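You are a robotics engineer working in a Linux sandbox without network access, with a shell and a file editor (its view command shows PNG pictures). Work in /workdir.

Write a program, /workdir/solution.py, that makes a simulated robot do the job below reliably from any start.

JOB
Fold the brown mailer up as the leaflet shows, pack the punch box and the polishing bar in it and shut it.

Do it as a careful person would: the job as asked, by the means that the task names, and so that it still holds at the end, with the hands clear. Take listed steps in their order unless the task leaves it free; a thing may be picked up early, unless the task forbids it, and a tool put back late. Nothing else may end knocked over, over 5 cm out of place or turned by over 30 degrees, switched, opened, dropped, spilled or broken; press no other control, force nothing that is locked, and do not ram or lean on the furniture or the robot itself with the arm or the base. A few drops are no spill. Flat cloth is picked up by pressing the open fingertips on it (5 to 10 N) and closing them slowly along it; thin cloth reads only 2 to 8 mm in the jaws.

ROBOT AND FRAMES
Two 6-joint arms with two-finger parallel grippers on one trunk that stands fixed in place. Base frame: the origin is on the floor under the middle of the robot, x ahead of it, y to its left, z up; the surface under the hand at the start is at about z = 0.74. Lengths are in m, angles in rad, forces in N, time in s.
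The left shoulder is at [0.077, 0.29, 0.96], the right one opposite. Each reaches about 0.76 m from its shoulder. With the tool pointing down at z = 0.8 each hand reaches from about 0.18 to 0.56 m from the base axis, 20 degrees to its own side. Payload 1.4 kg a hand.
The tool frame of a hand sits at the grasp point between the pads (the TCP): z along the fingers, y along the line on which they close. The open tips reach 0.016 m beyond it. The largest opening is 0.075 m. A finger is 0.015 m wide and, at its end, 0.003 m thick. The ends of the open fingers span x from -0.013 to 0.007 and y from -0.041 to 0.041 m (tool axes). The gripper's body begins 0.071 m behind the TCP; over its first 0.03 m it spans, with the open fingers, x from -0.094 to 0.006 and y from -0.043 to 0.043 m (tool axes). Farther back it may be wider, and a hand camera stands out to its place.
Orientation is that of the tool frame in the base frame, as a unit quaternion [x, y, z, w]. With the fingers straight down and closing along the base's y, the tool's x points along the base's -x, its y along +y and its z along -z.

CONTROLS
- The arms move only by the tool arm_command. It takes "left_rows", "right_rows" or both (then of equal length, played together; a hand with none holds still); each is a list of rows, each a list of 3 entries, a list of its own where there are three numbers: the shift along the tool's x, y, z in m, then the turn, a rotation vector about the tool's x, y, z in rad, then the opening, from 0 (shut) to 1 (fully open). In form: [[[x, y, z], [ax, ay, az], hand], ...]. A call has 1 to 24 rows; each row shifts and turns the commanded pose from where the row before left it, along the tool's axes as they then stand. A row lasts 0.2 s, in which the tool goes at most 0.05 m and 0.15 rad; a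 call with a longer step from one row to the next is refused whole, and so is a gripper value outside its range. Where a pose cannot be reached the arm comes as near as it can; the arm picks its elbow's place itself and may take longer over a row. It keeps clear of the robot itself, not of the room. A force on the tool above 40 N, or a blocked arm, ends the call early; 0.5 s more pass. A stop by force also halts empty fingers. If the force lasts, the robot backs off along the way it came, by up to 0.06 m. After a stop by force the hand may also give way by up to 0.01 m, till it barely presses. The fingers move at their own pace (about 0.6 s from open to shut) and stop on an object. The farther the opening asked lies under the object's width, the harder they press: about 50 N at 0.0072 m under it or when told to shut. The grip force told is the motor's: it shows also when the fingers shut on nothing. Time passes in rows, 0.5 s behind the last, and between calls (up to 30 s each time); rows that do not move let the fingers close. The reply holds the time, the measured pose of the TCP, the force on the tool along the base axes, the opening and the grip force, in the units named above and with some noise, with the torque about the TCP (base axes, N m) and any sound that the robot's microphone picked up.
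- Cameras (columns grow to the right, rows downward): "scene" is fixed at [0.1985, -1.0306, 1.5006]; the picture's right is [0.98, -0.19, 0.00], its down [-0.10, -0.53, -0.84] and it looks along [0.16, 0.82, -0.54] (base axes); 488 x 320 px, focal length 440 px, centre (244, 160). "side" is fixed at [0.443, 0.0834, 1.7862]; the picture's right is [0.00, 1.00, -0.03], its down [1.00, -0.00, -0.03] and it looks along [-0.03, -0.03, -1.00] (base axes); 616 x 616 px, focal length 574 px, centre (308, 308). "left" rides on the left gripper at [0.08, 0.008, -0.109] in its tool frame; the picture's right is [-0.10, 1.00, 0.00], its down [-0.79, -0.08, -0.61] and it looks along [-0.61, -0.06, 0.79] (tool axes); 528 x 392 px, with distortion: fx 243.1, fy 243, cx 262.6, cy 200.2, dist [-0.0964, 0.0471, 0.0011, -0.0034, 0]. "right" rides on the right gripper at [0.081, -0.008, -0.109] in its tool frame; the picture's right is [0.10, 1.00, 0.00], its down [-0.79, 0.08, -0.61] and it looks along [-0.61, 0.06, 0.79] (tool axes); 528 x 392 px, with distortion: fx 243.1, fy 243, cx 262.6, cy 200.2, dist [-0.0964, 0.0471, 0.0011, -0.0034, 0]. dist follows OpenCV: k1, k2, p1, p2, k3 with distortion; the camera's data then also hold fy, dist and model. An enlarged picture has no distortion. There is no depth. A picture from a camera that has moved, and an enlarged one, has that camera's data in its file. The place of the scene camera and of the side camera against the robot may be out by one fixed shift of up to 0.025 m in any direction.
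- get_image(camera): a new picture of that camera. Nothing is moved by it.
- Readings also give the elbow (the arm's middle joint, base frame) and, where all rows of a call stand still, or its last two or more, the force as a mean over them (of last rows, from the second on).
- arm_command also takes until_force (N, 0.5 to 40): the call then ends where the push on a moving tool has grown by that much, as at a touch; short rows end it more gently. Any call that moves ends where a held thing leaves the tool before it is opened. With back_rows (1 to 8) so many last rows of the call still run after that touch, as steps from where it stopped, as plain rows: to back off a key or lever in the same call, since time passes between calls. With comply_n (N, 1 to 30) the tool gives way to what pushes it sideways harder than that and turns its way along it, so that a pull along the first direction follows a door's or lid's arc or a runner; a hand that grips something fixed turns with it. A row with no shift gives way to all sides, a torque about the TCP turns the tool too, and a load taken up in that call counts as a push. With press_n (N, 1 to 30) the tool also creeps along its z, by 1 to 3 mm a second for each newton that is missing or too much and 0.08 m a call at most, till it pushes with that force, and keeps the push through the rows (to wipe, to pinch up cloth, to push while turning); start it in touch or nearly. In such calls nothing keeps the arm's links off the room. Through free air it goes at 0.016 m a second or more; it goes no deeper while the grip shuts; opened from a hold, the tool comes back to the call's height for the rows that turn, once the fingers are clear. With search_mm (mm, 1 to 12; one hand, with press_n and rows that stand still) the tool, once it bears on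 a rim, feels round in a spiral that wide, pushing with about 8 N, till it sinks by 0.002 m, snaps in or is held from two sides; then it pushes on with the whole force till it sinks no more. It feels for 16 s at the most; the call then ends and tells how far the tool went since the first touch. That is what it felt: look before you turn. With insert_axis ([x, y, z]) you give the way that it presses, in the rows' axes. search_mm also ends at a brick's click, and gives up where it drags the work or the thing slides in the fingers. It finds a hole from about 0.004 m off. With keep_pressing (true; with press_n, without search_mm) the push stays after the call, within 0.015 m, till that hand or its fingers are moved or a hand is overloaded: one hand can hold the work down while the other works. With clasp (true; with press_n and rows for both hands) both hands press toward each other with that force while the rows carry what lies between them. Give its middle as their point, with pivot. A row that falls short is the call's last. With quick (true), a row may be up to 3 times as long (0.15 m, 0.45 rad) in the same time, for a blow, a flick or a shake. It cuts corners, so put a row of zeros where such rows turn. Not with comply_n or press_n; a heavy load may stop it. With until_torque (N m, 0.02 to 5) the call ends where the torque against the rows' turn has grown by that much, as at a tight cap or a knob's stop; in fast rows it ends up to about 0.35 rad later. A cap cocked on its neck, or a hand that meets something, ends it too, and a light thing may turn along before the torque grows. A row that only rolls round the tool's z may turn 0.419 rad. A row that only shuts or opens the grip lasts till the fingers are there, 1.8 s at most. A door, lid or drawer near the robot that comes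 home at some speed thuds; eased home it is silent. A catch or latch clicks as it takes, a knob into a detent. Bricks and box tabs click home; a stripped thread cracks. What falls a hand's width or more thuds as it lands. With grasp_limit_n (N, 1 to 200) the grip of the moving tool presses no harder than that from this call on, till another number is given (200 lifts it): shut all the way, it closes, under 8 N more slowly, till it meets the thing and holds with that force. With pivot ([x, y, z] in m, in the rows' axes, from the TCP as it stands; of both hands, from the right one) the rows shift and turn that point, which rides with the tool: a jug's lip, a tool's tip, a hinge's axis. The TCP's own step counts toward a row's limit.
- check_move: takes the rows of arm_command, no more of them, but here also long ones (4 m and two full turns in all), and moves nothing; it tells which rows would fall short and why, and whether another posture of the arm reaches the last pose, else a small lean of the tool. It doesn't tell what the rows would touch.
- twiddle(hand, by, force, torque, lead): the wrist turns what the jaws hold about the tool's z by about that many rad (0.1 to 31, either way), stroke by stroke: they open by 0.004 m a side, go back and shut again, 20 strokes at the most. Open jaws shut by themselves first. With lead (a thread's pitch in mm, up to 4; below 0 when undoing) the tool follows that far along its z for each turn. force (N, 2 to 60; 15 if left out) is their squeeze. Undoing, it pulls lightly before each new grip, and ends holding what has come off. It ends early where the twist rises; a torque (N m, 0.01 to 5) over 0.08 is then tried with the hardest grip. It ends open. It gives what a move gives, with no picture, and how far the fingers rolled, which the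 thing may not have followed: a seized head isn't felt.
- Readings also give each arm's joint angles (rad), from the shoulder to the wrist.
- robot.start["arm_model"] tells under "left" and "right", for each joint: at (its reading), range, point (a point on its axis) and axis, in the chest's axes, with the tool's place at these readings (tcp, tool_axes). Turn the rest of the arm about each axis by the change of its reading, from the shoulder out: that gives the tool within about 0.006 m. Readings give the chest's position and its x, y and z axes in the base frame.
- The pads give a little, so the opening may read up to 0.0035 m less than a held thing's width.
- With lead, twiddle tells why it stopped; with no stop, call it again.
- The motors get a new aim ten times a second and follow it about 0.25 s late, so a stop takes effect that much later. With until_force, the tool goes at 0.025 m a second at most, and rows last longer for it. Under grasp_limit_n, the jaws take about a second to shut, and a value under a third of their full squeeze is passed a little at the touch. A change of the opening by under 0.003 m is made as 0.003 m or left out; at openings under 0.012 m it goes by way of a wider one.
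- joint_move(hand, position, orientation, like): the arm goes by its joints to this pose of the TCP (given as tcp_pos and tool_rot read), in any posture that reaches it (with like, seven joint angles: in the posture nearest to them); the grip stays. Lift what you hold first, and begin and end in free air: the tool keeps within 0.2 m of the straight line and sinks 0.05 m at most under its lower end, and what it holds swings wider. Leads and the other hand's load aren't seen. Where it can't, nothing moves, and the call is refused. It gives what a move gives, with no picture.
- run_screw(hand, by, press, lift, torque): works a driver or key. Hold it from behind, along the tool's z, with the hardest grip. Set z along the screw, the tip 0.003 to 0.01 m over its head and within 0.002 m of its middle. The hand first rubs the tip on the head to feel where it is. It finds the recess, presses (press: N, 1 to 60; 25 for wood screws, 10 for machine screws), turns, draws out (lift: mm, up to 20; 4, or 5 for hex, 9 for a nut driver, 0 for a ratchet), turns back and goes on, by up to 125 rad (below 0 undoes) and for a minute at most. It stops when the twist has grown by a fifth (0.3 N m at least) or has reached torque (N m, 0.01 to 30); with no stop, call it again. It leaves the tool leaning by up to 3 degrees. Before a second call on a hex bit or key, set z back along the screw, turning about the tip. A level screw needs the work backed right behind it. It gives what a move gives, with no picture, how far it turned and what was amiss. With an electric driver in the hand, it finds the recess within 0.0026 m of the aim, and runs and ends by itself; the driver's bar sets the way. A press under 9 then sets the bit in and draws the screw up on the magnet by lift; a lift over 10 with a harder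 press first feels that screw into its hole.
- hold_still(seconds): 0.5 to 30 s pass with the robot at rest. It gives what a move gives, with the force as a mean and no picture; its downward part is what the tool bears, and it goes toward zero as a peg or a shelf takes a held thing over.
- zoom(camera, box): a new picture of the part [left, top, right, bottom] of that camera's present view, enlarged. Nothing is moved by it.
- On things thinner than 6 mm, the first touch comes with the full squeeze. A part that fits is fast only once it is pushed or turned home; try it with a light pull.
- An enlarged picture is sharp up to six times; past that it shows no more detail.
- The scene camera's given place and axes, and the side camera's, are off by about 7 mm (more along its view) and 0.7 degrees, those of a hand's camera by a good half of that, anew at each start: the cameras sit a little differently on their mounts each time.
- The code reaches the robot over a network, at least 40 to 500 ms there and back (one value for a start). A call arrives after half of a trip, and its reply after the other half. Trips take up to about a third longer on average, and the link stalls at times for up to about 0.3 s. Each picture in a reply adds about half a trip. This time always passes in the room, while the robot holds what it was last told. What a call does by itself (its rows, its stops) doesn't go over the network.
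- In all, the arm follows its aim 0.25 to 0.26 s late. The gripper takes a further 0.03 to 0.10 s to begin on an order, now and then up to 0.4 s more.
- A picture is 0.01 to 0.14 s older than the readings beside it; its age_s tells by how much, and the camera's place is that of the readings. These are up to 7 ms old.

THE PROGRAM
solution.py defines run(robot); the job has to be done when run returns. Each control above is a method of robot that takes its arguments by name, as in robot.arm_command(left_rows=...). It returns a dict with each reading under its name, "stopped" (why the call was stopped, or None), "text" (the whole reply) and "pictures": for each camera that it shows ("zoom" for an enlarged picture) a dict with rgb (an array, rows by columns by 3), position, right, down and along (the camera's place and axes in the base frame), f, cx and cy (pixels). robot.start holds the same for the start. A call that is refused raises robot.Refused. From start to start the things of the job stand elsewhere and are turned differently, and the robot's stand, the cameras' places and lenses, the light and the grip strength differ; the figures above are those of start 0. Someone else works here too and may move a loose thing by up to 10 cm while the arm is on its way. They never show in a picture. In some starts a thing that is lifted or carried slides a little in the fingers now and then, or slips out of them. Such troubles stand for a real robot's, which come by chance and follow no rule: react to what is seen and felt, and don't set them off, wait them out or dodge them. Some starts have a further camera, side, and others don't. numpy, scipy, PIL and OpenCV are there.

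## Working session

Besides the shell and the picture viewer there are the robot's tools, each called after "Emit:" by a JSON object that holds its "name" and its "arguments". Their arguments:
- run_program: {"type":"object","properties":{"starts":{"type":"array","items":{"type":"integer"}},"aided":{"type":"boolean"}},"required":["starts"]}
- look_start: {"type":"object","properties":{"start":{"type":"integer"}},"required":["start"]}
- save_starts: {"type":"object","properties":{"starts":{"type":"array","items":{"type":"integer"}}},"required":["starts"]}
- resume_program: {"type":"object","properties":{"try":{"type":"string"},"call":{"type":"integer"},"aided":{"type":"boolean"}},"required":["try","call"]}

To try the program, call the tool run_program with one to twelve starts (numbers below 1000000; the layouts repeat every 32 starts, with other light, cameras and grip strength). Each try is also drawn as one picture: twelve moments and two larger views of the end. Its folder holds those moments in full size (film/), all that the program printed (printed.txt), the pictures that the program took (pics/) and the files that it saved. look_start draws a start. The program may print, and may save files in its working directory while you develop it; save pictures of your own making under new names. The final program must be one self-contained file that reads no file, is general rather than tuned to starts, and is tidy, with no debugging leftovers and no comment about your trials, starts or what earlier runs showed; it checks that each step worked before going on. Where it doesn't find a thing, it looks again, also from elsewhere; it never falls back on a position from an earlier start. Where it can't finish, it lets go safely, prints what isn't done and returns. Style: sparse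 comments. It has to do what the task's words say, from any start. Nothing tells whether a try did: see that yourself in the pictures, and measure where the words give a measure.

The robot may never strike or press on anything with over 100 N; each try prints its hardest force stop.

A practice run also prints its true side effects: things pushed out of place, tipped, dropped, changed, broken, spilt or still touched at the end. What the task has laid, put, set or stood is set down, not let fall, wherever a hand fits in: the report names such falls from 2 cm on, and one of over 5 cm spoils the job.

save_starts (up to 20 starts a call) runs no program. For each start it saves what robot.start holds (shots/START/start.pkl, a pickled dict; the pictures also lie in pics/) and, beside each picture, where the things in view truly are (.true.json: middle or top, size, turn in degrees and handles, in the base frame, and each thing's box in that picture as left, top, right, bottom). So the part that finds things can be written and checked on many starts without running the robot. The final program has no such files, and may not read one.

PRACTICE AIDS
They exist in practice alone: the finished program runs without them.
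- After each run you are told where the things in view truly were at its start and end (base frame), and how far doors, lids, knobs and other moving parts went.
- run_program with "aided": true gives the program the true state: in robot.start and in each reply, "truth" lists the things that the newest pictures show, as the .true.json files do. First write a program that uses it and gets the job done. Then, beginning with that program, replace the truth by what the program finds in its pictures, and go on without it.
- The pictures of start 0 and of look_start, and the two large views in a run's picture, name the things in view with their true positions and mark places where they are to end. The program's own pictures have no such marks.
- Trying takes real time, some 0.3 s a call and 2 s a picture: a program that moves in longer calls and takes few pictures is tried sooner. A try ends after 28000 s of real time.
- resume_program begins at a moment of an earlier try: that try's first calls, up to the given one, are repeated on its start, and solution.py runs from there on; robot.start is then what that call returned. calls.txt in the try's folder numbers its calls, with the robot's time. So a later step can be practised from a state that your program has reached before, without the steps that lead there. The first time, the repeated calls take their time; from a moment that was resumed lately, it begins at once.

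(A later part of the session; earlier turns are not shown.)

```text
truly, at the end (base frame, m): brown mailer middle [0.416, 0.006, 0.741], turned -88.0 degrees; punch box middle [0.42, 0.006, 0.751], turned 96.0 degrees; brown mailer inside top [0.42, 0.007, 0.743], turned -88.0 degrees; polishing bar middle [0.416, 0.004, 0.768], turned -91.0 degrees; brown mailer left wall top middle [0.413, 0.082, 0.8], turned to 93.7 degrees (shut 90.0, open 0.0); brown mailer right wall top middle [0.418, -0.069, 0.8], turned to 92.2 degrees (shut 90.0, open 0.0); brown mailer left front ear middle [0.386, 0.081, 0.77], turned to 89.4 degrees (shut 90.0, open 0.0); brown mailer left outer wall middle [0.413, 0.085, 0.771], turned to 89.5 degrees (shut 90.0, open 0.0); brown mailer right front ear middle [0.391, -0.069, 0.77], turned to 89.4 degrees (shut 90.0, open 0.0); brown mailer left inner wall middle [0.413, 0.078, 0.771], turned to 85.6 degrees (shut 90.0, open 0.0); brown mailer left lid wing middle [0.415, 0.073, 0.777], turned to 90.8 degrees (shut 90.0, open 0.0); brown mailer right outer wall middle [0.418, -0.072, 0.771], turned to 89.5 degrees (shut 90.0, open 0.0); brown mailer right inner wall middle [0.418, -0.065, 0.771], turned to 87.1 degrees (shut 90.0, open 0.0); brown mailer right lid wing middle [0.419, -0.059, 0.777], turned to 92.9 degrees (shut 90.0, open 0.0); brown mailer left back ear middle [0.439, 0.082, 0.769], turned to 89.4 degrees (shut 90.0, open 0.0); brown mailer right back ear middle [0.444, -0.068, 0.769], turned to 89.4 degrees (shut 90.0, open 0.0)
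truly, parts that move: brown mailer left front ear turns from 90 (shut) to 0 (open) degrees: -0 at the start, -2.7 to 162.7 on the way, 89.4 at the end; brown mailer front wall turns from 90 (shut) to 0 (open) degrees: 0 at the start, 0 to 135.7 on the way, 89.1 at the end; brown mailer left outer wall turns from 90 (shut) to 0 (open) degrees: -0 at the start, -0.8 to 90.5 on the way, 89.5 at the end; brown mailer right inner wall turns from 90 (shut) to 0 (open) degrees: -0 at the start, -0.1 to 111.3 on the way, 87.1 at the end; brown mailer left wall top turns from 90 (shut) to 0 (open) degrees: -0 at the start, -0 to 98.3 on the way, 93.7 at the end; brown mailer right wall top turns from 90 (shut) to 0 (open) degrees: -0 at the start, -0 to 93.9 on the way, 92.2 at the end; brown mailer right outer wall turns from 90 (shut) to 0 (open) degrees: -0 at the start, -0 to 90.4 on the way, 89.5 at the end; brown mailer right front ear turns from 90 (shut) to 0 (open) degrees: -0 at the start, -1.6 to 162.9 on the way, 89.4 at the end

start 1986: the program ran to its end; ended at 861 s after 401 calls; force stops 0; side effects: none; picture: runs/075_start1986/film.png
truly, at the start (base frame, m): brown mailer middle [0.415, -0.044, 0.741], turned -61.0 degrees; punch box middle [0.504, 0.187, 0.748], turned 14.0 degrees; brown mailer inside top [0.418, -0.042, 0.743], turned -61.0 degrees; polishing bar middle [0.472, -0.423, 0.748], turned -55.0 degrees; brown mailer right front ear middle [0.396, -0.164, 0.741], turned to -0.0 degrees (shut 90.0, open 0.0); brown mailer right wall top middle [0.484, -0.167, 0.741], turned to -0.0 degrees (shut 90.0, open 0.0); brown mailer right outer wall middle [0.468, -0.138, 0.741], turned to -0.0 degrees (shut 90.0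, open 0.0); brown mailer right inner wall middle [0.499, -0.195, 0.741], turned to -0.0 degrees (shut 90.0, open 0.0); brown mailer front wall middle [0.348, -0.081, 0.741], turned to 0.0 degrees (shut 90.0, open 0.0); brown mailer right back ear middle [0.527, -0.09, 0.741], turned to 0.0 degrees (shut 90.0, open 0.0); battery cover middle [0.48, 0.535, 0.77], turned -90.0 degrees; brown mailer left front ear middle [0.302, 0.002, 0.741], turned to -0.0 degrees (shut 90.0, open 0.0); brown mailer back wall middle [0.482, -0.006, 0.741], turned to -0.0 degrees (shut 90.0, open 0.0); brown mailer left outer wall middle [0.362, 0.05, 0.741], turned to -0.0 degrees (shut 90.0, open 0.0); battery cell middle [0.575, 0.435, 0.765], turned 90.0 degrees; brown mailer right lid wing middle [0.591, -0.047, 0.741], turned to 0.0 degrees (shut 90.0, open 0.0)
truly, at the end (base frame, m): brown mailer middle [0.442, 0.004, 0.741], turned -87.0 degrees; punch box middle [0.45, 0.01, 0.751], turned -87.0 degrees; brown mailer inside top [0.446, 0.005, 0.743], turned -87.0 degrees; polishing bar middle [0.444, 0.0, 0.768], turned 90.0 degrees; brown mailer left wall top middle [0.438, 0.08, 0.8], turned to 93.3 degrees (shut 90.0, open 0.0); brown mailer right wall top middle [0.445, -0.071, 0.8], turned to 93.0 degrees (shut 90.0, open 0.0); brown mailer left front ear middle [0.411, 0.078, 0.77], turned to 89.4 degrees (shut 90.0, open 0.0); brown mailer right front ear middle [0.418, -0.072, 0.77], turned to 89.4 degrees (shut 90.0, open 0.0); brown mailer left outer wall middle [0.438, 0.083, 0.771], turned to 89.5 degrees (shut 90.0, open 0.0); brown mailer left inner wall middle [0.439, 0.076, 0.771], turned to 86.0 degrees (shut 90.0, open 0.0); brown mailer left lid wing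 middle [0.44, 0.071, 0.777], turned to 91.6 degrees (shut 90.0, open 0.0); brown mailer right outer wall middle [0.445, -0.074, 0.771], turned to 89.5 degrees (shut 90.0, open 0.0); brown mailer right inner wall middle [0.445, -0.067, 0.771], turned to 86.3 degrees (shut 90.0, open 0.0); brown mailer right lid wing middle [0.446, -0.062, 0.777], turned to 90.2 degrees (shut 90.0, open 0.0); brown mailer left back ear middle [0.465, 0.081, 0.769], turned to 89.4 degrees (shut 90.0, open 0.0); brown mailer right back ear middle [0.471, -0.069, 0.769], turned to 89.4 degrees (shut 90.0, open 0.0)
truly, parts that move: brown mailer right front ear turns from 90 (shut) to 0 (open) degrees: -0 at the start, -1.8 to 162.5 on the way, 89.4 at the end; brown mailer right wall top turns from 90 (shut) to 0 (open) degrees: -0 at the start, -0 to 94.6 on the way, 93 at the end; brown mailer right outer wall turns from 90 (shut) to 0 (open) degrees: -0 at the start, -0.7 to 90.4 on the way, 89.5 at the end; brown mailer right inner wall turns from 90 (shut) to 0 (open) degrees: -0 at the start, -0 to 108.5 on the way, 86.3 at the end; brown mailer front wall turns from 90 (shut) to 0 (open) degrees: 0 at the start, 0 to 135.8 on the way, 89.1 at the end; brown mailer right back ear turns from 90 (shut) to 0 (open) degrees: 0 at the start, -0.8 to 150.8 on the way, 89.4 at the end; brown mailer left front ear turns from 90 (shut) to 0 (open) degrees: -0 at the start, -1.7 to 157.9 on the way, 89.4 at the end; brown mailer back wall turns from 90 (shut) to 0 (open) degrees: -0 at the start, -0.1 to 133.4 on the way, 91.3 at the end

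start 2004: the program ran to its end; ended at 1095 s after 492 calls; force stops 2, the hardest at 40 N; side effects: none; picture: runs/075_start2004/film.png
truly, at the start (base frame, m): brown mailer middle [0.467, -0.207, 0.741], turned 10.0 degrees; punch box middle [0.412, 0.25, 0.748], turned 5.0 degrees; brown mailer inside top [0.466, -0.203, 0.743], turned 10.0 degrees; polishing bar middle [0.427, -0.44, 0.748], turned -121.0 degrees; brown mailer left lid wing middle [0.354, -0.072, 0.741], turned to 0.0 degrees (shut 90.0, open 0.0); brown mailer tuck flap middle [0.429, 0.014, 0.741], turned to -0.0 degrees (shut 90.0, open 0.0); brown mailer lid middle [0.441, -0.057, 0.741], turned to -0.0 degrees (shut 90.0, open 0.0); brown mailer left back ear middle [0.36, -0.149, 0.741], turned to 0.0 degrees (shut 90.0, open 0.0); white tray middle [0.45, -0.71, 0.752], turned -90.0 degrees; brown mailer back wall middle [0.454, -0.131, 0.741], turned to -0.0 degrees (shut 90.0, open 0.0); brown mailer right lid wing middle [0.528, -0.042, 0.741], turned to 0.0 degrees (shut 90.0, open 0.0); brown mailer left wall top middle [0.328, -0.231, 0.741], turned to -0.0 degrees (shut 90.0, open 0.0); brown mailer left inner wall middle [0.297, -0.236, 0.741], turned to -0.0 degrees (shut 90.0, open 0.0); brown mailer left outer wall middle [0.361, -0.225, 0.741], turned to -0.0 degrees (shut 90.0, open 0.0); brown mailer right back ear middle [0.548, -0.117, 0.741], turned to 0.0 degrees (shut 90.0, open 0.0); brown mailer left front ear middle [0.386, -0.297, 0.741], turned to -0.0 degrees (shut 90.0, open 0.0)
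truly, at the end (base frame, m): brown mailer middle [0.427, -0.006, 0.741], turned -86.0 degrees; punch box middle [0.432, -0.004, 0.751], turned -83.0 degrees; brown mailer inside top [0.431, -0.006, 0.743], turned -86.0 degrees; polishing bar middle [0.433, 0.002, 0.768], turned -89.0 degrees; brown mailer left wall top middle [0.422, 0.069, 0.8], turned to 93.7 degrees (shut 90.0, open 0.0); brown mailer right wall top middle [0.433, -0.081, 0.8], turned to 93.6 degrees (shut 90.0, open 0.0); brown mailer left front ear middle [0.395, 0.067, 0.77], turned to 89.4 degrees (shut 90.0, open 0.0); brown mailer left outer wall middle [0.422, 0.072, 0.771], turned to 89.5 degrees (shut 90.0, open 0.0); brown mailer right front ear middle [0.406, -0.083, 0.77], turned to 89.4 degrees (shut 90.0, open 0.0); brown mailer left inner wall middle [0.422, 0.065, 0.771], turned to 85.6 degrees (shut 90.0, open 0.0); brown mailer left lid wing middle [0.424, 0.061, 0.777], turned to 91.3 degrees (shut 90.0, open 0.0); brown mailer right outer wall middle [0.433, -0.084, 0.771], turned to 89.5 degrees (shut 90.0, open 0.0); brown mailer left back ear middle [0.448, 0.071, 0.769], turned to 89.4 degrees (shut 90.0, open 0.0); brown mailer right inner wall middle [0.433, -0.077, 0.771], turned to 85.7 degrees (shut 90.0, open 0.0); brown mailer right lid wing middle [0.434, -0.071, 0.777], turned to 93.0 degrees (shut 90.0, open 0.0); brown mailer right back ear middle [0.459, -0.079, 0.769], turned to 89.4 degrees (shut 90.0, open 0.0)
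truly, parts that move: brown mailer left lid wing turns from 90 (shut) to 0 (open) degrees: 0 at the start, -0.5 to 159.2 on the way, 91.3 at the end; brown mailer tuck flap turns from 90 (shut) to 0 (open) degrees: -0 at the start, -13.2 to 132.8 on the way, 88.1 at the end; brown mailer lid turns from 90 (shut) to 0 (open) degrees: -0 at the start, -4.2 to 91.5 on the way, 91.5 at the end; brown mailer left back ear turns from 90 (shut) to 0 (open) degrees: 0 at the start, 0 to 148.2 on the way, 89.4 at the end; brown mailer back wall turns from 90 (shut) to 0 (open) degrees: -0 at the start, -0.3 to 132.8 on the way, 91.3 at the end; brown mailer right lid wing turns from 90 (shut) to 0 (open) degrees: 0 at the start, -2.3 to 162.1 on the way, 93 at the end; brown mailer left wall top turns from 90 (shut) to 0 (open) degrees: -0 at the start, -0 to 99.4 on the way, 93.7 at the end; brown mailer left inner wall turns from 90 (shut) to 0 (open) degrees: -0 at the start, -0.1 to 110.1 on the way, 85.6 at the end
lock the right side wall: stopped in row 14 (right hand): the force on the tool passed its limit at 40 N (the readings are from after the stop); the commanded pose is now the measured one
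lock the right side wall: stopped in row 17 (right hand): the force on the tool passed its limit at 40 N (the readings are from after the stop); the commanded pose is now the measured one
fold the left wing: stopped in row 2 (right hand): the arm was blocked; the commanded pose is now the measured one
fold the left wing: stopped in row 2 (right hand): the arm was blocked; the commanded pose is now the measured one
fold the left wing: stopped in row 2 (right hand): the arm was blocked; the commanded pose is now the measured one

start 1985: the program ran to its end; ended at 1083 s after 431 calls; force stops 0; side effects: none; picture: runs/075_start1985/film.png
truly, at the start (base frame, m): brown mailer middle [0.453, -0.017, 0.741], turned 11.0 degrees; punch box middle [0.335, 0.335, 0.748], turned -161.0 degrees; brown mailer inside top [0.452, -0.013, 0.743], turned 11.0 degrees; polishing bar middle [0.556, -0.209, 0.748], turned -111.0 degrees; brown mailer left lid wing middle [0.337, 0.116, 0.741], turned to 0.0 degrees (shut 90.0, open 0.0); brown mailer left back ear middle [0.345, 0.039, 0.741], turned to 0.0 degrees (shut 90.0, open 0.0); brown mailer lid middle [0.424, 0.133, 0.741], turned to -0.0 degrees (shut 90.0, open 0.0); brown mailer tuck flap middle [0.41, 0.203, 0.741], turned to -0.0 degrees (shut 90.0, open 0.0); brown mailer back wall middle [0.438, 0.059, 0.741], turned to -0.0 degrees (shut 90.0, open 0.0); brown mailer left outer wall middle [0.347, -0.037, 0.741], turned to -0.0 degrees (shut 90.0, open 0.0); brown mailer left wall top middle [0.315, -0.044, 0.741], turned to -0.0 degrees (shut 90.0, open 0.0); brown mailer left inner wall middle [0.283, -0.05, 0.741], turned to -0.0 degrees (shut 90.0, open 0.0); white tray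 middle [0.45, -0.56, 0.752], turned -90.0 degrees; brown mailer right lid wing middle [0.51, 0.15, 0.741], turned to 0.0 degrees (shut 90.0, open 0.0); brown mailer right back ear middle [0.532, 0.076, 0.741], turned to 0.0 degrees (shut 90.0, open 0.0); brown mailer left front ear middle [0.374, -0.109, 0.741], turned to -0.0 degrees (shut 90.0, open 0.0)
truly, at the end (base frame, m): brown mailer middle [0.434, 0.0, 0.741], turned -86.0 degrees; punch box middle [0.439, 0.003, 0.751], turned 98.0 degrees; brown mailer inside top [0.438, 0.0, 0.743], turned -86.0 degrees; polishing bar middle [0.441, -0.003, 0.768], turned -90.0 degrees; brown mailer left wall top middle [0.429, 0.075, 0.8], turned to 93.3 degrees (shut 90.0, open 0.0); brown mailer right wall top middle [0.439, -0.075, 0.8], turned to 92.2 degrees (shut 90.0, open 0.0); brown mailer left front ear middle [0.402, 0.073, 0.77], turned to 89.4 degrees (shut 90.0, open 0.0); brown mailer right front ear middle [0.412, -0.077, 0.77], turned to 89.4 degrees (shut 90.0, open 0.0); brown mailer left outer wall middle [0.429, 0.078, 0.771], turned to 89.5 degrees (shut 90.0, open 0.0); brown mailer right outer wall middle [0.439, -0.079, 0.771], turned to 89.5 degrees (shut 90.0, open 0.0); brown mailer left inner wall middle [0.43, 0.071, 0.771], turned to 86.0 degrees (shut 90.0, open 0.0); brown mailer left lid wing middle [0.432, 0.066, 0.777], turned to 90.8 degrees (shut 90.0, open 0.0); brown mailer right inner wall middle [0.439, -0.072, 0.771], turned to 87.1 degrees (shut 90.0, open 0.0); brown mailer right lid wing middle [0.44, -0.066, 0.777], turned to 94.2 degrees (shut 90.0, open 0.0); brown mailer left back ear middle [0.456, 0.076, 0.769], turned to 89.4 degrees (shut 90.0, open 0.0); brown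 mailer right back ear middle [0.465, -0.074, 0.769], turned to 89.4 degrees (shut 90.0, open 0.0)
truly, parts that move: brown mailer left lid wing turns from 90 (shut) to 0 (open) degrees: 0 at the start, -0.7 to 157.5 on the way, 90.8 at the end; brown mailer left back ear turns from 90 (shut) to 0 (open) degrees: 0 at the start, 0 to 158.3 on the way, 89.4 at the end; brown mailer lid turns from 90 (shut) to 0 (open) degrees: -0 at the start, -4.1 to 91.5 on the way, 91.5 at the end; brown mailer tuck flap turns from 90 (shut) to 0 (open) degrees: -0 at the start, -12.2 to 131.3 on the way, 88.1 at the end; brown mailer back wall turns from 90 (shut) to 0 (open) degrees: -0 at the start, -0.2 to 132.7 on the way, 91.3 at the end; brown mailer left outer wall turns from 90 (shut) to 0 (open) degrees: -0 at the start, -0.1 to 90.5 on the way, 89.5 at the end; brown mailer left wall top turns from 90 (shut) to 0 (open) degrees: -0 at the start, -0 to 98.5 on the way, 93.3 at the end; brown mailer left inner wall turns from 90 (shut) to 0 (open) degrees: -0 at the start, -0.1 to 110.8 on the way, 86 at the end

start 1988: the program ran to its end; ended at 924 s after 400 calls; force stops 0; side effects: none; picture: runs/075_start1988/film.png
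truly, at the start (base frame, m): brown mailer middle [0.434, -0.045, 0.741], turned 149.0 degrees; punch box middle [0.491, 0.293, 0.748], turned -6.0 degrees; brown mailer inside top [0.432, -0.049, 0.743], turned 149.0 degrees; polishing bar middle [0.582, -0.257, 0.748], turned -81.0 degrees; white tray middle [0.5, -0.61, 0.752], turned -90.0 degrees; battery cover middle [0.53, 0.635, 0.77], turned -90.0 degrees; brown mailer tuck flap middle [0.32, -0.238, 0.741], turned to -0.0 degrees (shut 90.0, open 0.0); brown mailer left lid wing middle [0.432, -0.221, 0.741], turned to 0.0 degrees (shut 90.0, open 0.0); battery cell middle [0.625, 0.535, 0.765], turned 90.0 degrees; brown mailer lid middle [0.356, -0.177, 0.741], turned to -0.0 degrees (shut 90.0, open 0.0); battery cell middle [0.625, 0.59, 0.765], turned 90.0 degrees
truly, at the end (base frame, m): brown mailer middle [0.42, 0.005, 0.741], turned -87.0 degrees; punch box middle [0.425, 0.011, 0.751], turned -83.0 degrees; brown mailer inside top [0.424, 0.006, 0.743], turned -87.0 degrees; polishing bar middle [0.423, 0.006, 0.768], turned -90.0 degrees; brown mailer left wall top middle [0.416, 0.081, 0.8], turned to 93.4 degrees (shut 90.0, open 0.0); brown mailer right wall top middle [0.424, -0.07, 0.8], turned to 92.6 degrees (shut 90.0, open 0.0); brown mailer left front ear middle [0.388, 0.079, 0.77], turned to 89.4 degrees (shut 90.0, open 0.0); brown mailer right front ear middle [0.396, -0.071, 0.77], turned to 89.4 degrees (shut 90.0, open 0.0); brown mailer left outer wall middle [0.415, 0.084, 0.771], turned to 89.5 degrees (shut 90.0, open 0.0); brown mailer right outer wall middle [0.424, -0.073, 0.771], turned to 89.5 degrees (shut 90.0, open 0.0); brown mailer left inner wall middle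 [0.416, 0.077, 0.771], turned to 85.9 degrees (shut 90.0, open 0.0); brown mailer left lid wing middle [0.418, 0.072, 0.777], turned to 91.4 degrees (shut 90.0, open 0.0); brown mailer right inner wall middle [0.423, -0.066, 0.771], turned to 86.7 degrees (shut 90.0, open 0.0); brown mailer right lid wing middle [0.425, -0.061, 0.777], turned to 91.9 degrees (shut 90.0, open 0.0); brown mailer left back ear middle [0.442, 0.082, 0.769], turned to 89.4 degrees (shut 90.0, open 0.0); brown mailer right back ear middle [0.45, -0.068, 0.769], turned to 89.4 degrees (shut 90.0, open 0.0)
truly, parts that move: brown mailer tuck flap turns from 90 (shut) to 0 (open) degrees: -0 at the start, -11.9 to 127.7 on the way, 88.1 at the end; brown mailer left lid wing turns from 90 (shut) to 0 (open) degrees: 0 at the start, -0.1 to 158.9 on the way, 91.4 at the end; brown mailer lid turns from 90 (shut) to 0 (open) degrees: -0 at the start, -1.9 to 91.5 on the way, 91.5 at the end; brown mailer right front ear turns from 90 (shut) to 0 (open) degrees: -0 at the start, -0.8 to 163.8 on the way, 89.4 at the end; brown mailer right inner wall turns from 90 (shut) to 0 (open) degrees: -0 at the start, -0.1 to 110.8 on the way, 86.7 at the end; brown mailer right wall top turns from 90 (shut) to 0 (open) degrees: -0 at the start, -0.2 to 95 on the way, 92.6 at the end; brown mailer right outer wall turns from 90 (shut) to 0 (open) degrees: -0 at the start, -0.1 to 90.4 on the way, 89.5 at the end; brown mailer front wall turns from 90 (shut) to 0 (open) degrees: 0 at the start, 0 to 134.9 on the way, 89.1 at the end
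```

View /workdir/runs/075_start2004/film.png

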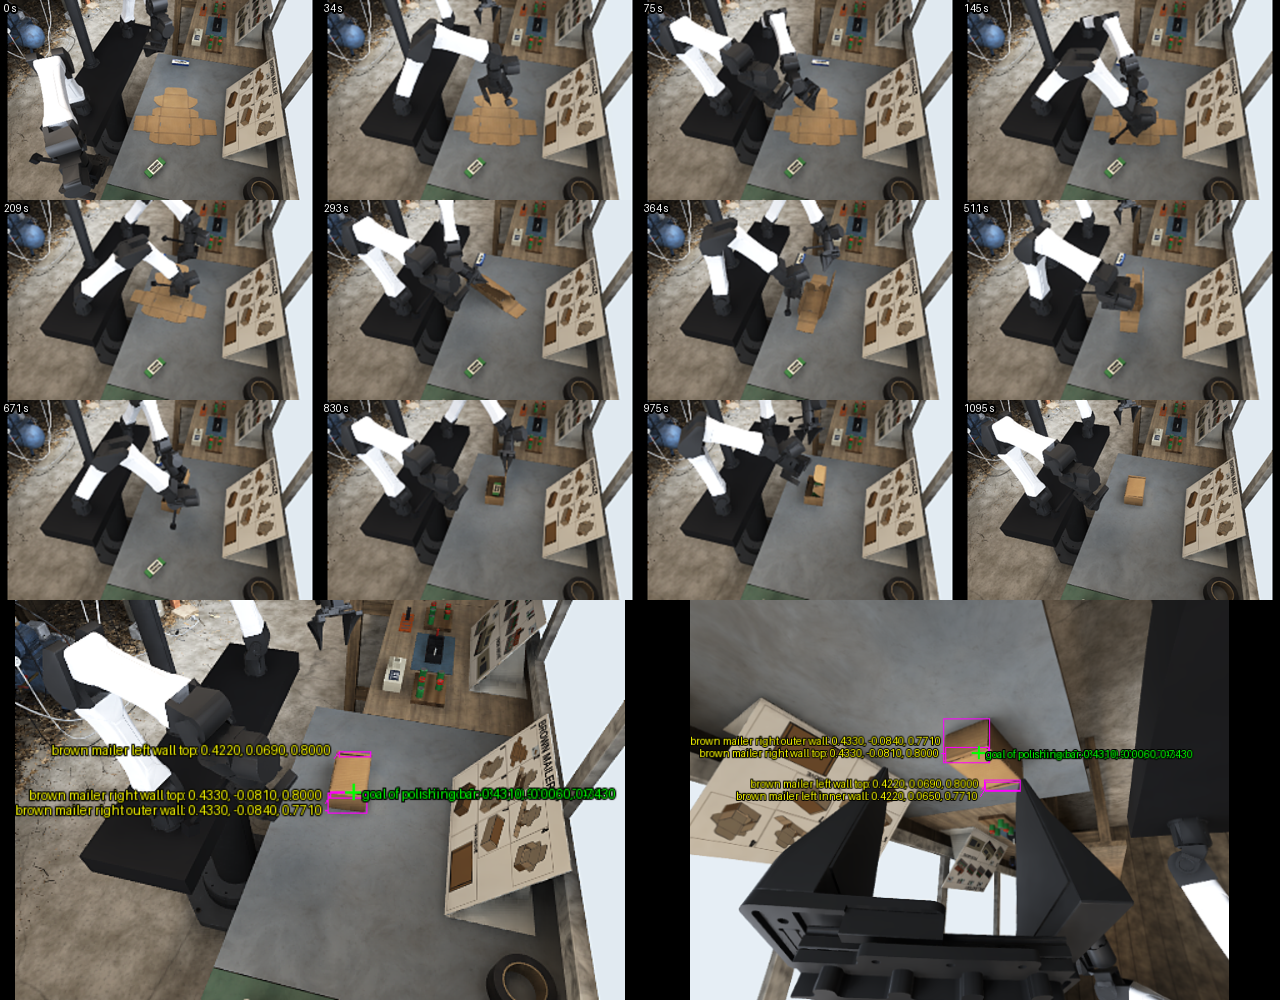

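```bash
cd /workdir && ls runs/075_start2004 runs/075_start2004/film && cat runs/075_start2004/printed.txt && for d in runs/075_*; do echo $d; cat $d/printed.txt | head; done; head -5 runs/075_start2004/calls.txt; grep -n "stopped\|blocked" runs/075_start2004/calls.txt | head
```

```text
runs/075_start2004:
calls.txt
film
film.png
pics
printed.txt
solution.py

runs/075_start2004/film:
00_0s.png
01_34s.png
02_75s.png
03_145s.png
04_209s.png
05_293s.png
06_364s.png
07_511s.png
08_671s.png
09_830s.png
10_975s.png
11_1095s.png
lock the right side wall: stopped in row 14 (right hand): the force on the tool passed its limit at 40 N (the readings are from after the stop); the commanded pose is now the measured one
lock the right side wall: stopped in row 17 (right hand): the force on the tool passed its limit at 40 N (the readings are from after the stop); the commanded pose is now the measured one
fold the left wing: stopped in row 2 (right hand): the arm was blocked; the commanded pose is now the measured one
fold the left wing: stopped in row 2 (right hand): the arm was blocked; the commanded pose is now the measured one
fold the left wing: stopped in row 2 (right hand): the arm was blocked; the commanded pose is now the measured one
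runs/075_start1984
runs/075_start1985
runs/075_start1986
runs/075_start1988
runs/075_start2004
lock the right side wall: stopped in row 14 (right hand): the force on the tool passed its limit at 40 N (the readings are from after the stop); the commanded pose is now the measured one
lock the right side wall: stopped in row 17 (right hand): the force on the tool passed its limit at 40 N (the readings are from after the stop); the commanded pose is now the measured one
fold the left wing: stopped in row 2 (right hand): the arm was blocked; the commanded pose is now the measured one
fold the left wing: stopped in row 2 (right hand): the arm was blocked; the commanded pose is now the measured one
fold the left wing: stopped in row 2 (right hand): the arm was blocked; the commanded pose is now the measured one
runs/075_start2008
runs/075_start2010
runs/075_start2012
runs/075_start2014
runs/075_start2015
1 3.7 s arm_command
2 6.5 s arm_command
3 6.8 s get_image
4 7.2 s get_image
5 7.7 s get_image
```

```bash
cd /workdir && cat > ends.py <<'E'
import sys, glob, cv2, numpy as np
run=sys.argv[1]
tiles=[]
for d in sorted(glob.glob(f'runs/{run}_*')):
    im=cv2.imread(d+'/film.png')[600:1000,0:640]
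    f=sorted(glob.glob(d+'/film/*.png'))[-1]
    im=cv2.imread(f)
    im=cv2.resize(im,(488,320))
    cv2.putText(im,d.split('start')[1],(5,20),0,.7,(0,255,255),2)
    tiles.append(im)
while len(tiles)%3: tiles.append(np.zeros_like(tiles[0]))
cv2.imwrite(f'pics/ends_{run}.png',np.vstack([np.hstack(tiles[i:i+3]) for i in range(0,len(tiles),3)]))
E
python3 ends.py 075; sed -n '1,874p' src/g_job.py | grep -n "def " 
```

```text
3:def ends(hand, *panels):
7:def lid_grip(m, force=ZERO):
11:def across_wall(m, lean, tilt):
17:def jaw_on(point, normal, axes, opening, gap, push):
23:def vee(m, lid, tuck, tilt, force, reach=32, clear=0):
33:def item_grip(pose, flip, lean, tilt):
39:    def __init__(self, robot):
44:    def middle(self):
48:    def home(self, x=.44, y=None, turn=0):
52:    def stations(self):
60:    def press(self, hand, point, axes, force):
67:    def enter(self, hand, way, gap, offset):
71:    def pinch(self, hand, way, gap, offset):
78:    def sweep(self, hand, m, flap, contact, angle, end, radius, push, most):
100:    def hold_lid(self, hand, pose):
114:    def carry(self, pose):
122:    def upright(self):
144:    def square_back(self):
155:    def let_go(self):
163:    def lay_out(self):
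177:    def drag(self):
184:        def stroke(hand, part, span):
205:    def fetch(self, pose):
207:        def path(part, hand, w, heading, camera):
211:        def worth(option):
240:    def crease_lid(self):
247:        def edge(lid, beyond=0, force=None):
264:    def fold_front(self):
271:        def grip(front, pose=None, lift=0, push=0, heading=100):
299:    def fold_back(self):
306:        def grip(back, lid, force=ZERO, pose=None):
330:    def open_ears(self, hand):
333:    def fold_ears(self, hand):
339:        def grip(front, push, pose=None):
359:    def fold_ear(self, hand, ear):
362:        def contact(angle, push=0):
382:    def fold_side(self, hand):
404:    def locked(self, hand):
414:    def roll(self, hand, m):
416:        def contact(angles, v, lean, tilt, gap, push, reach=38):
448:    def roll_again(self, hand, m):
450:        def contact(outer, lean, tilt, gap, push, reach):
472:    def seat(self, hand, m):
474:        def astride(width, height, push=0, gap=None):
500:    def lock(self, hand, m):
518:    def grips(self, hand, pose, leans, tilts):
520:        def worth(option):
528:    def packing_grips(self, hand, pose):
531:    def pick(self, hand, name, option):
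563:    def set_down(self, hand, way):
572:    def lay(self, hand, name, pose, way):
580:    def needed(self):
595:    def spare(self, name, poses, boxes):
601:    def parking(self, hand, name, boxes, least):
619:    def park(self, hand, name, boxes):
631:    def hand_for(self, name):
635:    def clear_table(self):
639:    def pack(self, name, level):
655:        def over(v, height, tilt):
667:    def packed(self, name):
672:    def fold_wing(self, hand):
677:        def contact(angle, gap=None, push=0):
693:    def offer_lid(self):
699:    def fold_first_wing(self):
703:    def pinch_tuck(self, hand, v):
707:    def fold_tuck(self):
716:        def contact(angle, gap=32, push=0):
730:    def fold_last_wing(self, hand):
745:    def lower_lid(self, hand, m):
751:        def corner(more, tuck, tilt, *contact):
774:    def shut(self):
786:        def on_lid(more, push=0):
804:    def recover(self):
823:    def angle(self, hand, panel):
826:    def stages(self):
844:    def attempt(self, goal, act, *arguments):
853:    def achieve(self, goal, act, worked=None, done=None):
863:    def work(self):
873:def run(robot):
```

View /workdir/pics/ends_075.png

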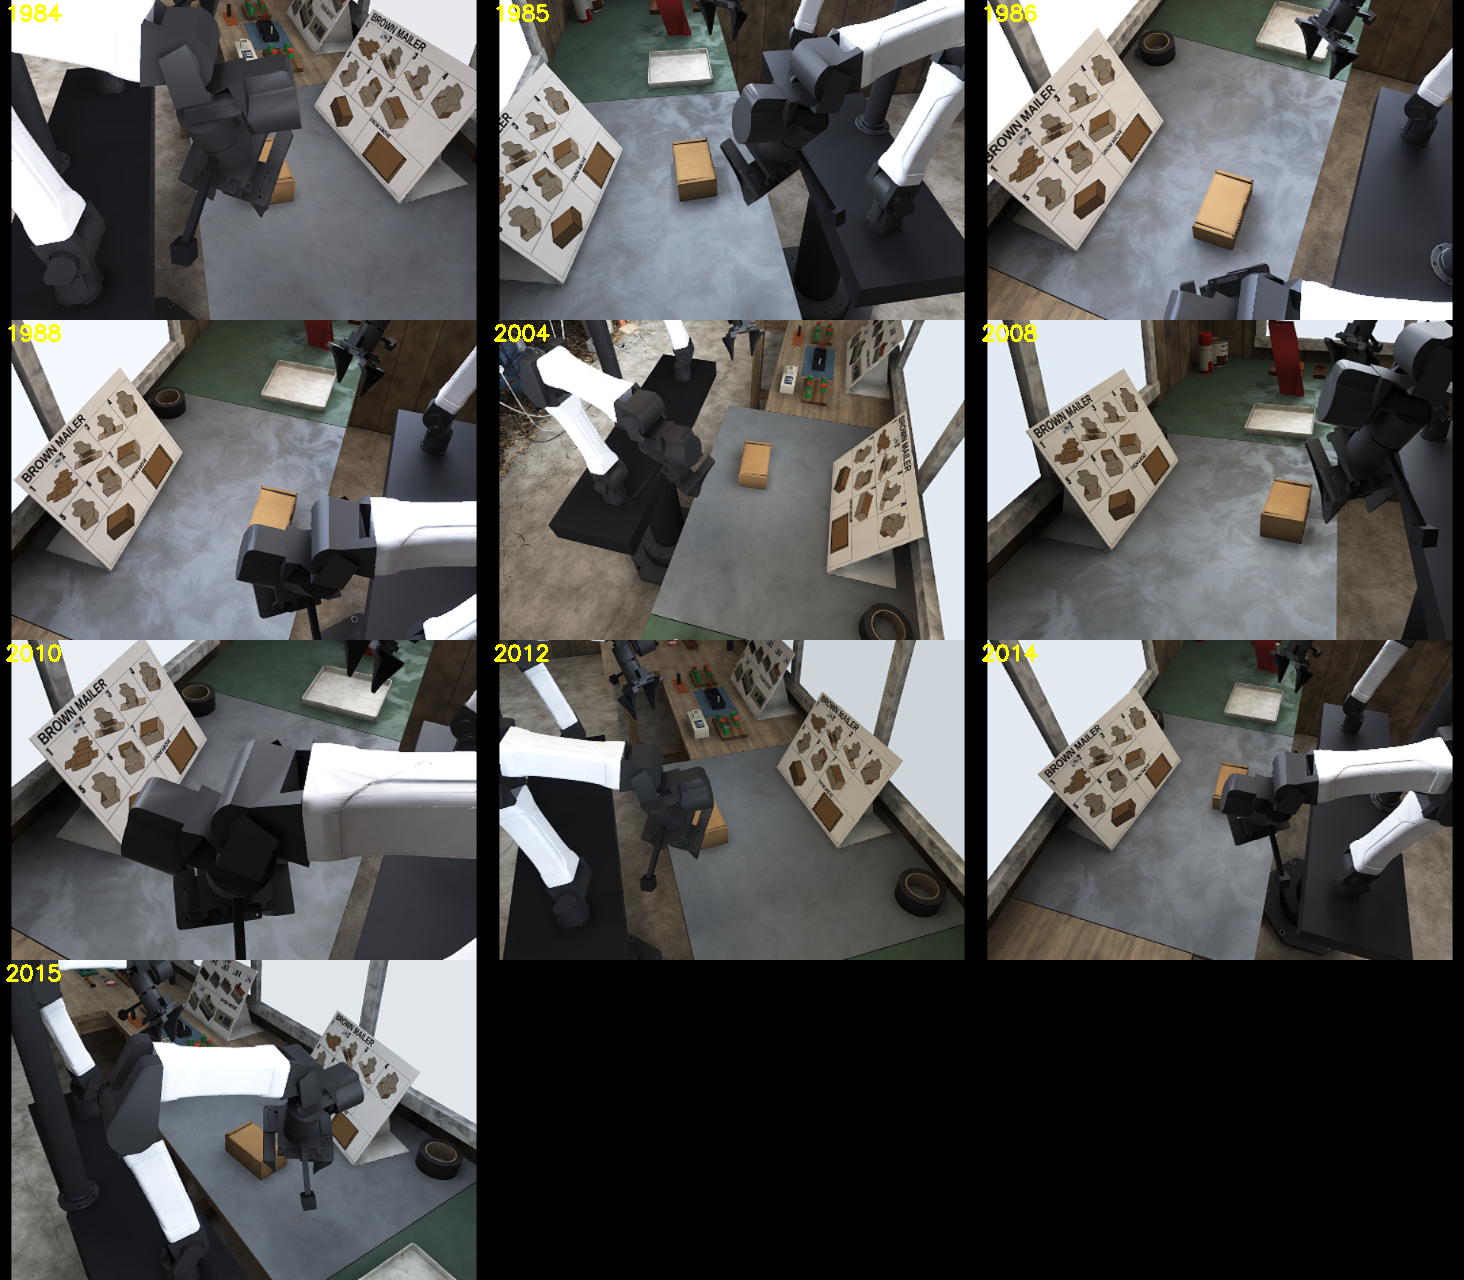

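```bash
cd /workdir && cat > ends2.py <<'E'
import sys, glob, cv2, numpy as np
run=sys.argv[1]
tiles=[]
for s in sys.argv[2:]:
    d=f'runs/{run}_start{s}'
    fs=sorted(glob.glob(d+'/pics/*.png'))
    pick=[[f for f in fs if f.endswith(c+'.png')][-1] for c in ('left','right')]
    for f in pick:
        im=cv2.resize(cv2.imread(f),(396,294))
        cv2.putText(im,s+' '+f.split('/')[-1],(5,20),0,.6,(0,255,255),2)
        tiles.append(im)
while len(tiles)%4: tiles.append(np.zeros_like(tiles[0]))
cv2.imwrite(f'pics/ends2_{run}.png',np.vstack([np.hstack(tiles[i:i+4]) for i in range(0,len(tiles),4)]))
E
python3 ends2.py 075 1984 2010 2012 2014; sed -n '1,162p;382,517p' src/g_job.py
```

```text
# ---------------------------------------------------------------- the job

def ends(hand, *panels):
    return [panel + hand.name[0].upper() for panel in panels]


def lid_grip(m, force=ZERO):
    return m.grip('lid', 56, 150, 212, -1, force)


def across_wall(m, lean, tilt):
    """Tool axes with the jaws across a side wall; the tool leans in from the side and away from the robot."""
    down, back = m.dir(-sin(lean), 0, -cos(lean)), m.dir(0, 1, 0)
    return axes_of(down * sin(tilt) - back * cos(tilt), down * cos(tilt) + back * sin(tilt))


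def jaw_on(point, normal, axes, opening, gap, push):
    """The finger that lies toward +opening touches a face at this point and pushes against its normal."""
    corner = axes[:, 0] * (1.5 - 5.5 * np.clip(axes[:, 0] @ normal / .08, -1, 1)) + opening * (gap / 2 + 3 * (opening @ normal < 0))
    return Way(point - corner / 1e3, axes, gap, -push * normal)


def vee(m, lid, tuck, tilt, force, reach=32, clear=0):
    """The jaws astride the corner of lid and tuck flap: one fingertip on the flap, the other on the lid or clear of it."""
    bent = m.to(lid=lid, tuck=tuck)
    across, down, aside = m.dir(0, cos(tilt), sin(tilt)), m.dir(0, sin(tilt), -cos(tilt)), m.dir(1, 0, 0)
    axes = axes_of(down * sin(50) + aside * cos(50), down * cos(50) - aside * sin(50))
    point, normal = bent.at(25, 198 + reach, -1.5, 'tuck'), bent.dir(0, 0, -1, 'lid')
    gap = (bent.at(0, 198, -1.5, 'lid') - point) @ normal / (across @ normal) * 1e3 + clear
    return Way(point + across * gap / 2e3 - axes[:, 0] * .007, axes, gap, m.dir(0, -force[1], -force[0]))


def item_grip(pose, flip, lean, tilt):
    axes = about(UP, pose[2] + flip) @ about(AHEAD, tilt) @ about(LEFT, -lean) @ DOWN
    return Way(vec(*pose[:2], TABLE + .007 + .009 * abs(sin(tilt))) + axes[:, 2] * (.006, .006, 0), axes)


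class Job(Scout):
    def __init__(self, robot):
        super().__init__(robot)
        self.held = self.lid_hand = self.taken = None
        self.rounds = 0

    def middle(self):
        """y of the work: off the robot's middle where the table leaves little room for an item on one side."""
        return sum(hand.side * np.clip(self.widths[hand] - .38, -.05, 0) for hand in self.hands)

    def home(self, x=.44, y=None, turn=0):
        """A pose with the front wall toward the robot."""
        return vec(x + max(0, self.edge - .38), self.middle() if y is None else y, turn - 90)

    def stations(self):
        """Poses with the lid toward the lid hand: to begin, to fold the front wall and to fold the back wall."""
        x, side = np.clip(self.edge + .13, .405, .455), self.lid_hand.side
        return [vec(x, self.middle() - .02 * side, 90 - 90 * side), vec(x, self.middle() - .1 * side, 90 - 70 * side),
                vec(np.clip(x, .415, .435), .7 * self.middle() + .04 * side, 90 - 122 * side)]

    # Small moves

    def press(self, hand, point, axes, force):
        tip = point + UP * HALF_CARD - tip_corner(axes, UP)
        self.travel(hand, Way(tip + UP * .035, axes, 0))
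        hand.line(Way(tip + UP * .012))
        hand.line(Way(tip), Way(force=force), step=.006)
        self.go()

    def enter(self, hand, way, gap, offset):
        self.travel(hand, Way(way.tip + offset, way.axes, gap))
        hand.line(Way(way.tip), step=.015)

    def pinch(self, hand, way, gap, offset):
        self.enter(hand, way, gap, offset)
        hand.pause(5, gap=0)
        self.go()
        if not 1.2 < hand.opening < 7:
            raise Trouble(f'the {hand.name} hand missed the card')

    def sweep(self, hand, m, flap, contact, angle, end, radius, push, most):
        """Pushes a flap round its crease; the push follows what the flap turns out to need."""
        aside, last = 0, angle
        for _ in range(16):
            goal = min(end, max(angle + 17, 28))
            for step in np.linspace(last, goal, 2 + int(abs(goal - last) / 9))[1:]:
                bent = m.to(**{flap: step})
                ahead, out = bent.dir(0, 0, 1, flap), bent.dir(flap != 'tuck', flap == 'tuck', 0, flap)
                force = ahead * push * np.interp(step, (0, 17, 32, 60), (0, 1, 1, .68)) + out * aside
                hand.line(replace(contact(step), force=force), step=.01)
            self.braced(hand)
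            lag, slope = hand.lag(), hand.jacobian(hand.measured)
            angle, last = goal + np.degrees(np.arctan2(lag @ ahead, radius + lag @ out)), goal
            if angle > end - 5:
                return push * .68
            give = slope / STIFFNESS @ slope.T
            push = np.clip(push - np.clip(.7 * (lag @ ahead) / (ahead @ give @ ahead), -1.2, 1.5), .5, most)
            aside = np.clip(.7 * aside - .35 * (lag @ out) / (out @ give @ out), -1, 1)
        raise Trouble(f'the {flap} does not give')

    # Holding the mailer by its lid

    def hold_lid(self, hand, pose):
        """The hand takes the lid, unless it has it, and carries the mailer to the pose."""
        if self.holder is not hand:
            if self.holder:
                self.carry(self.home())
                self.let_go()
                self.look()
            self.fetch(self.home())
            self.held = self.mailer.of(hand)
            way = lid_grip(self.held)
            self.pinch(hand, way, 34, -.07 * way.axes[:, 2])
            self.holder = hand
        self.carry(pose)

    def carry(self, pose):
        self.retire(self.other(self.holder))
        if self.holder.way.force.any():
            self.holder.line(lid_grip(self.held, -UP))
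        self.holder.line(*[lid_grip(self.held.to(self.held.toward(pose, part))) for part in np.arange(1, 7) / 6], step=.015)
        self.go()
        self.held, self.mailer = self.held.to(pose), self.mailer.to(pose)

    def upright(self):
        """Raises back wall and lid into one upright plane and presses the mailer on the table.

        The hand also pushes forward, or the lid's spring would tip the box back.
        """
        hand, m, lid, back = self.holder, self.held, self.held['lid'], self.held.dir(0, 1, 0)
        if not self.firm:
            hand.line(lid_grip(m.to(back=88, lid=lid + 7), -UP), lid_grip(m.to(back=92, lid=lid + 5), -4 * UP), step=.008)
        hand.line(Way(force=-14 * UP - 2 * back), lid_grip(m.to(back=92, lid=6), -14 * UP - 3 * back),
                  lid_grip(m.to(back=92, lid=-3), -14 * UP - 3.4 * back), step=.008)
        self.go()
        for _ in range(4):
            behind = hand.lag() @ back
            if self.firm and behind < .001:
                shift = back * max(behind - .003, -.008)
                m, self.mailer = (each.to(each.pose + shift) for each in (m, self.mailer))
                hand.line(hand.way.shifted(shift), Way())
            elif not self.firm and abs(behind) > .0025:
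                hand.pause(3, force=hand.way.force - np.clip(behind * 120, -.6, 1) * back)
            self.go()
        self.held, self.mailer = m.to(back=89, lid=11), self.mailer.to(back=89, lid=0)

    def square_back(self):
        """Sets the back wall upright by sight; aslant, it would hold its ear in the way of the side wall."""
        hand, back = self.holder, self.held.dir(0, 1, 0)
        for _ in range(5):
            if self.glance() <= SEEN or 87 < self.mailer['back'] < 92:
                break
            short = np.clip(89.5 - self.mailer['back'], -4, 6)
            hand.line(Way(hand.way.tip - back * short / 1e3, force=hand.way.force - back * short * .12), Way(), Way(), Way())
            self.go()
        self.held = self.held.to(self.mailer.pose)

    def let_go(self):
        if self.holder:
            self.holder.withdraw(.08, 34)
            self.go()
            self.holder, self.mailer = None, self.mailer.to(lid=9)

    # Laying the blank out

    def fold_side(self, hand):
        other, panels = self.other(hand), ends(hand, 'outer', 'top', 'inner')
        curled = self.angle(hand, 'top') + self.angle(hand, 'inner') > 50
        self.clicked = False
        if self.holder is not other or not curled:
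            self.hold_lid(other, self.home(turn=4 * other.side))
            self.look()
        if not curled:
            self.roll(hand, self.mailer.of(hand))
        else:
            if not other.way.force.any():
                self.upright()
            self.square_back()
            self.roll_again(hand, self.mailer.of(hand))
        self.mailer = self.mailer.of(hand).to(outer=90, top=90, inner=90, front_ear=90, back_ear=90)
        self.seat(hand, self.mailer)
        if not self.clicked:
            self.look(panels, moving=False)
        if self.angle(hand, 'outer') > 83:
            self.lock(hand, self.mailer.of(hand))
            self.mailer, self.rounds = self.mailer.to(front=88), self.rounds + 1

    def locked(self, hand):
        """A side wall is fast if it stands by itself and its tab has clicked, or if it has stood through three rounds."""
        standing = self.angle(hand, 'outer') > 83
        fast = standing and (self.clicked or self.rounds > 2)
        self.rounds = self.rounds if standing and not fast else 0
        if fast:
            self.firm += ends(hand, 'outer', 'top', 'inner', 'front_ear', 'back_ear')
            self.mailer = self.mailer.to(**dict.fromkeys(self.firm, 90))
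        return fast

    def roll(self, hand, m):
        """Gets a finger under the side's three panels, raises them and rolls them over the ears."""
        def contact(angles, v, lean, tilt, gap, push, reach=38):
            bent = m.to(**dict(zip(('outer', 'top', 'inner'), angles)))
            return jaw_on(bent.at(144.2 + reach, v, -1.5, 'inner'), bent.dir(0, 0, -1, 'inner'), across_wall(m, lean, tilt),
                          m.dir(-cos(lean), 0, sin(lean)), gap, push)

        self.holder.line(*[lid_grip(self.held.to(rock=rock)) for rock in (0, 8, 16)])
        self.go()
        self.mailer = m.to(rock=14)
        self.enter(hand, Way(m.at(190, 24, 6), across_wall(m, 55, 0)), 0, m.dir(.035, 0, 0))
        self.go()
        hand.line(contact((12, 1, 1), 22, 55, 0, 0, 1, 44), step=.008)
        self.holder.line(*[lid_grip(self.held.to(rock=rock)) for rock in (8, 0)])
        self.go()
        self.mailer, self.held = (each.to(each.pose - m.dir(0, .004, 0)) for each in (m, self.held))
        self.upright()
        self.mailer = self.mailer.to(outer=10, top=5, inner=4)
        self.square_back()
        m = self.mailer
        hand.line(*[contact((outer, 5, 4), v, lean, tilt, 0, 1.7) for outer, v, lean, tilt in (
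            (25, 18, 55, 4), (40, 13, 55, 10), (55, 9, 52, 16), (70, 4, 48, 21), (88, 0, 45, 25))], step=.015)
        self.go()
        hand.line(*[contact((90, 8, 6), 0, lean, 27, gap, 2, reach)
                    for lean, gap, reach in zip((44, 43, 42, 41, 40, 40), range(10, 70, 10), range(36, 18, -3))])
        self.go()
        for top, lean, tilt in (25, 40, 29), (45, 38, 32), (65, 35, 35), (80, 33, 38), (88, 32, 38):
            way = contact((92, top, 10), 0, lean, tilt, 64, 3.5, 21)
            hand.line(replace(way, force=way.force if top < 70 else -3.5 * UP), step=.012)
        self.go()
        hand.line(*[contact((91, 90, inner), 0, lean, 39, gap, 3.5, reach)
                    for inner, lean, gap, reach in ((16, 30, 62, 29), (24, 24, 56, 35), (35, 16, 47, 36), (48, 10, 38, 36))], step=.012)
        self.go()

    def roll_again(self, hand, m):
        """Takes a side that has sprung back between the open jaws; the outer finger raises it."""
        def contact(outer, lean, tilt, gap, push, reach):
            bent = m.to(outer=outer)
            return jaw_on(bent.at(78 + reach, 0, -1.5, 'outer'), bent.dir(0, 0, -1, 'outer'), across_wall(m, lean, tilt),
                          m.dir(cos(lean), 0, -sin(lean)), gap, push)

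        outer = m['outer']
        if outer < 35:
            self.enter(hand, contact(max(3, outer - 12), 55, 10, 0, 0, 52), 0, m.dir(.04, 0, .005))
            hand.line(*[contact(angle, 55, 20, 0, push, 50) for angle, push in ((30, 1.5), (50, 2), (70, 2), (92, 2), (70, 1), (30, 0))],
                      step=.01)
            hand.shift(m.dir(.04, 0, .01))
            self.go()
            outer = 48
            self.mailer = m.to(outer=outer)
        way = contact(outer - 12, 52, 25, OPEN - 1, 0, 36)
        self.enter(hand, way, way.gap, -.07 * way.axes[:, 2])
        hand.line(*[contact(outer + (91 - outer) * k, 52 - 10 * k, 25 + 9 * k, OPEN - 1, 1.5, 36 - 8 * k) for k in (0, .35, .7, 1)], step=.008)
        self.go()
        hand.line(*[contact(91, lean, 38, gap, 1, reach) for lean, gap, reach in ((33, 64, 25), (22, 52, 25), (10, 40, 27))], step=.008)
        hand.line(Way(force=-2.5 * UP))
        self.go()

    def seat(self, hand, m):
        """Squeezes inner and outer wall together, then strokes lightly down them to draw the tab into its slot."""
        def astride(width, height, push=0, gap=None):
            return Way(m.at(79.5 - width / 2, 0, height), across_wall(m, 0, 36), gap, push * m.dir(0, .28, -1))

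        hand.line(astride(33, 29, 2, 33), astride(25, 25, 1, 25), Way())
        self.go()
        for height in (22, 15, 14, 13):
            hand.line(astride(20, height + 1, gap=0), astride(12, height))
            hand.pause(6)
            self.go(grasp_limit_n=40)
            if hand.opening < 11:
                break
            hand.line(astride(24, 22, gap=27), Way(), Way(), astride(24, 15, 2), Way())
            self.go()
        for gap in (9.2, 9.6, 9.3):
            hand.line(astride(10, 22, gap=20), Way(), Way(), astride(10, 20), Way())
            self.go(grasp_limit_n=200)
            hand.pause(5, gap=gap)
            self.go()
            hand.line(astride(10, 14, 20), Way(), Way(), astride(10, 14))
            self.go()
            if self.clicked:
                break
        hand.line(astride(20, 16, gap=30), astride(50, 30, gap=70), Way(), step=.01)
        hand.withdraw(.07)
        self.go()

    def lock(self, hand, m):
        """Presses on the wall's top till the tab clicks, and once more to drive it home."""
        axes = across_wall(m, 0, 34)
        tip = m.at(72, -6, 61) - tip_corner(axes, UP)
        self.travel(hand, Way(tip + UP * .03, axes, 0))
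        hand.line(Way(tip + UP * .012))
        for _ in range(3):
            caught = self.clicked
            hand.line(Way(tip), Way(force=m.dir(0, 6, -25)), Way(), step=.006)
            hand.shift(UP * .01)
            self.go()
            if caught:
                break
        hand.shift(UP * .03)
        self.go()

    # The items
```

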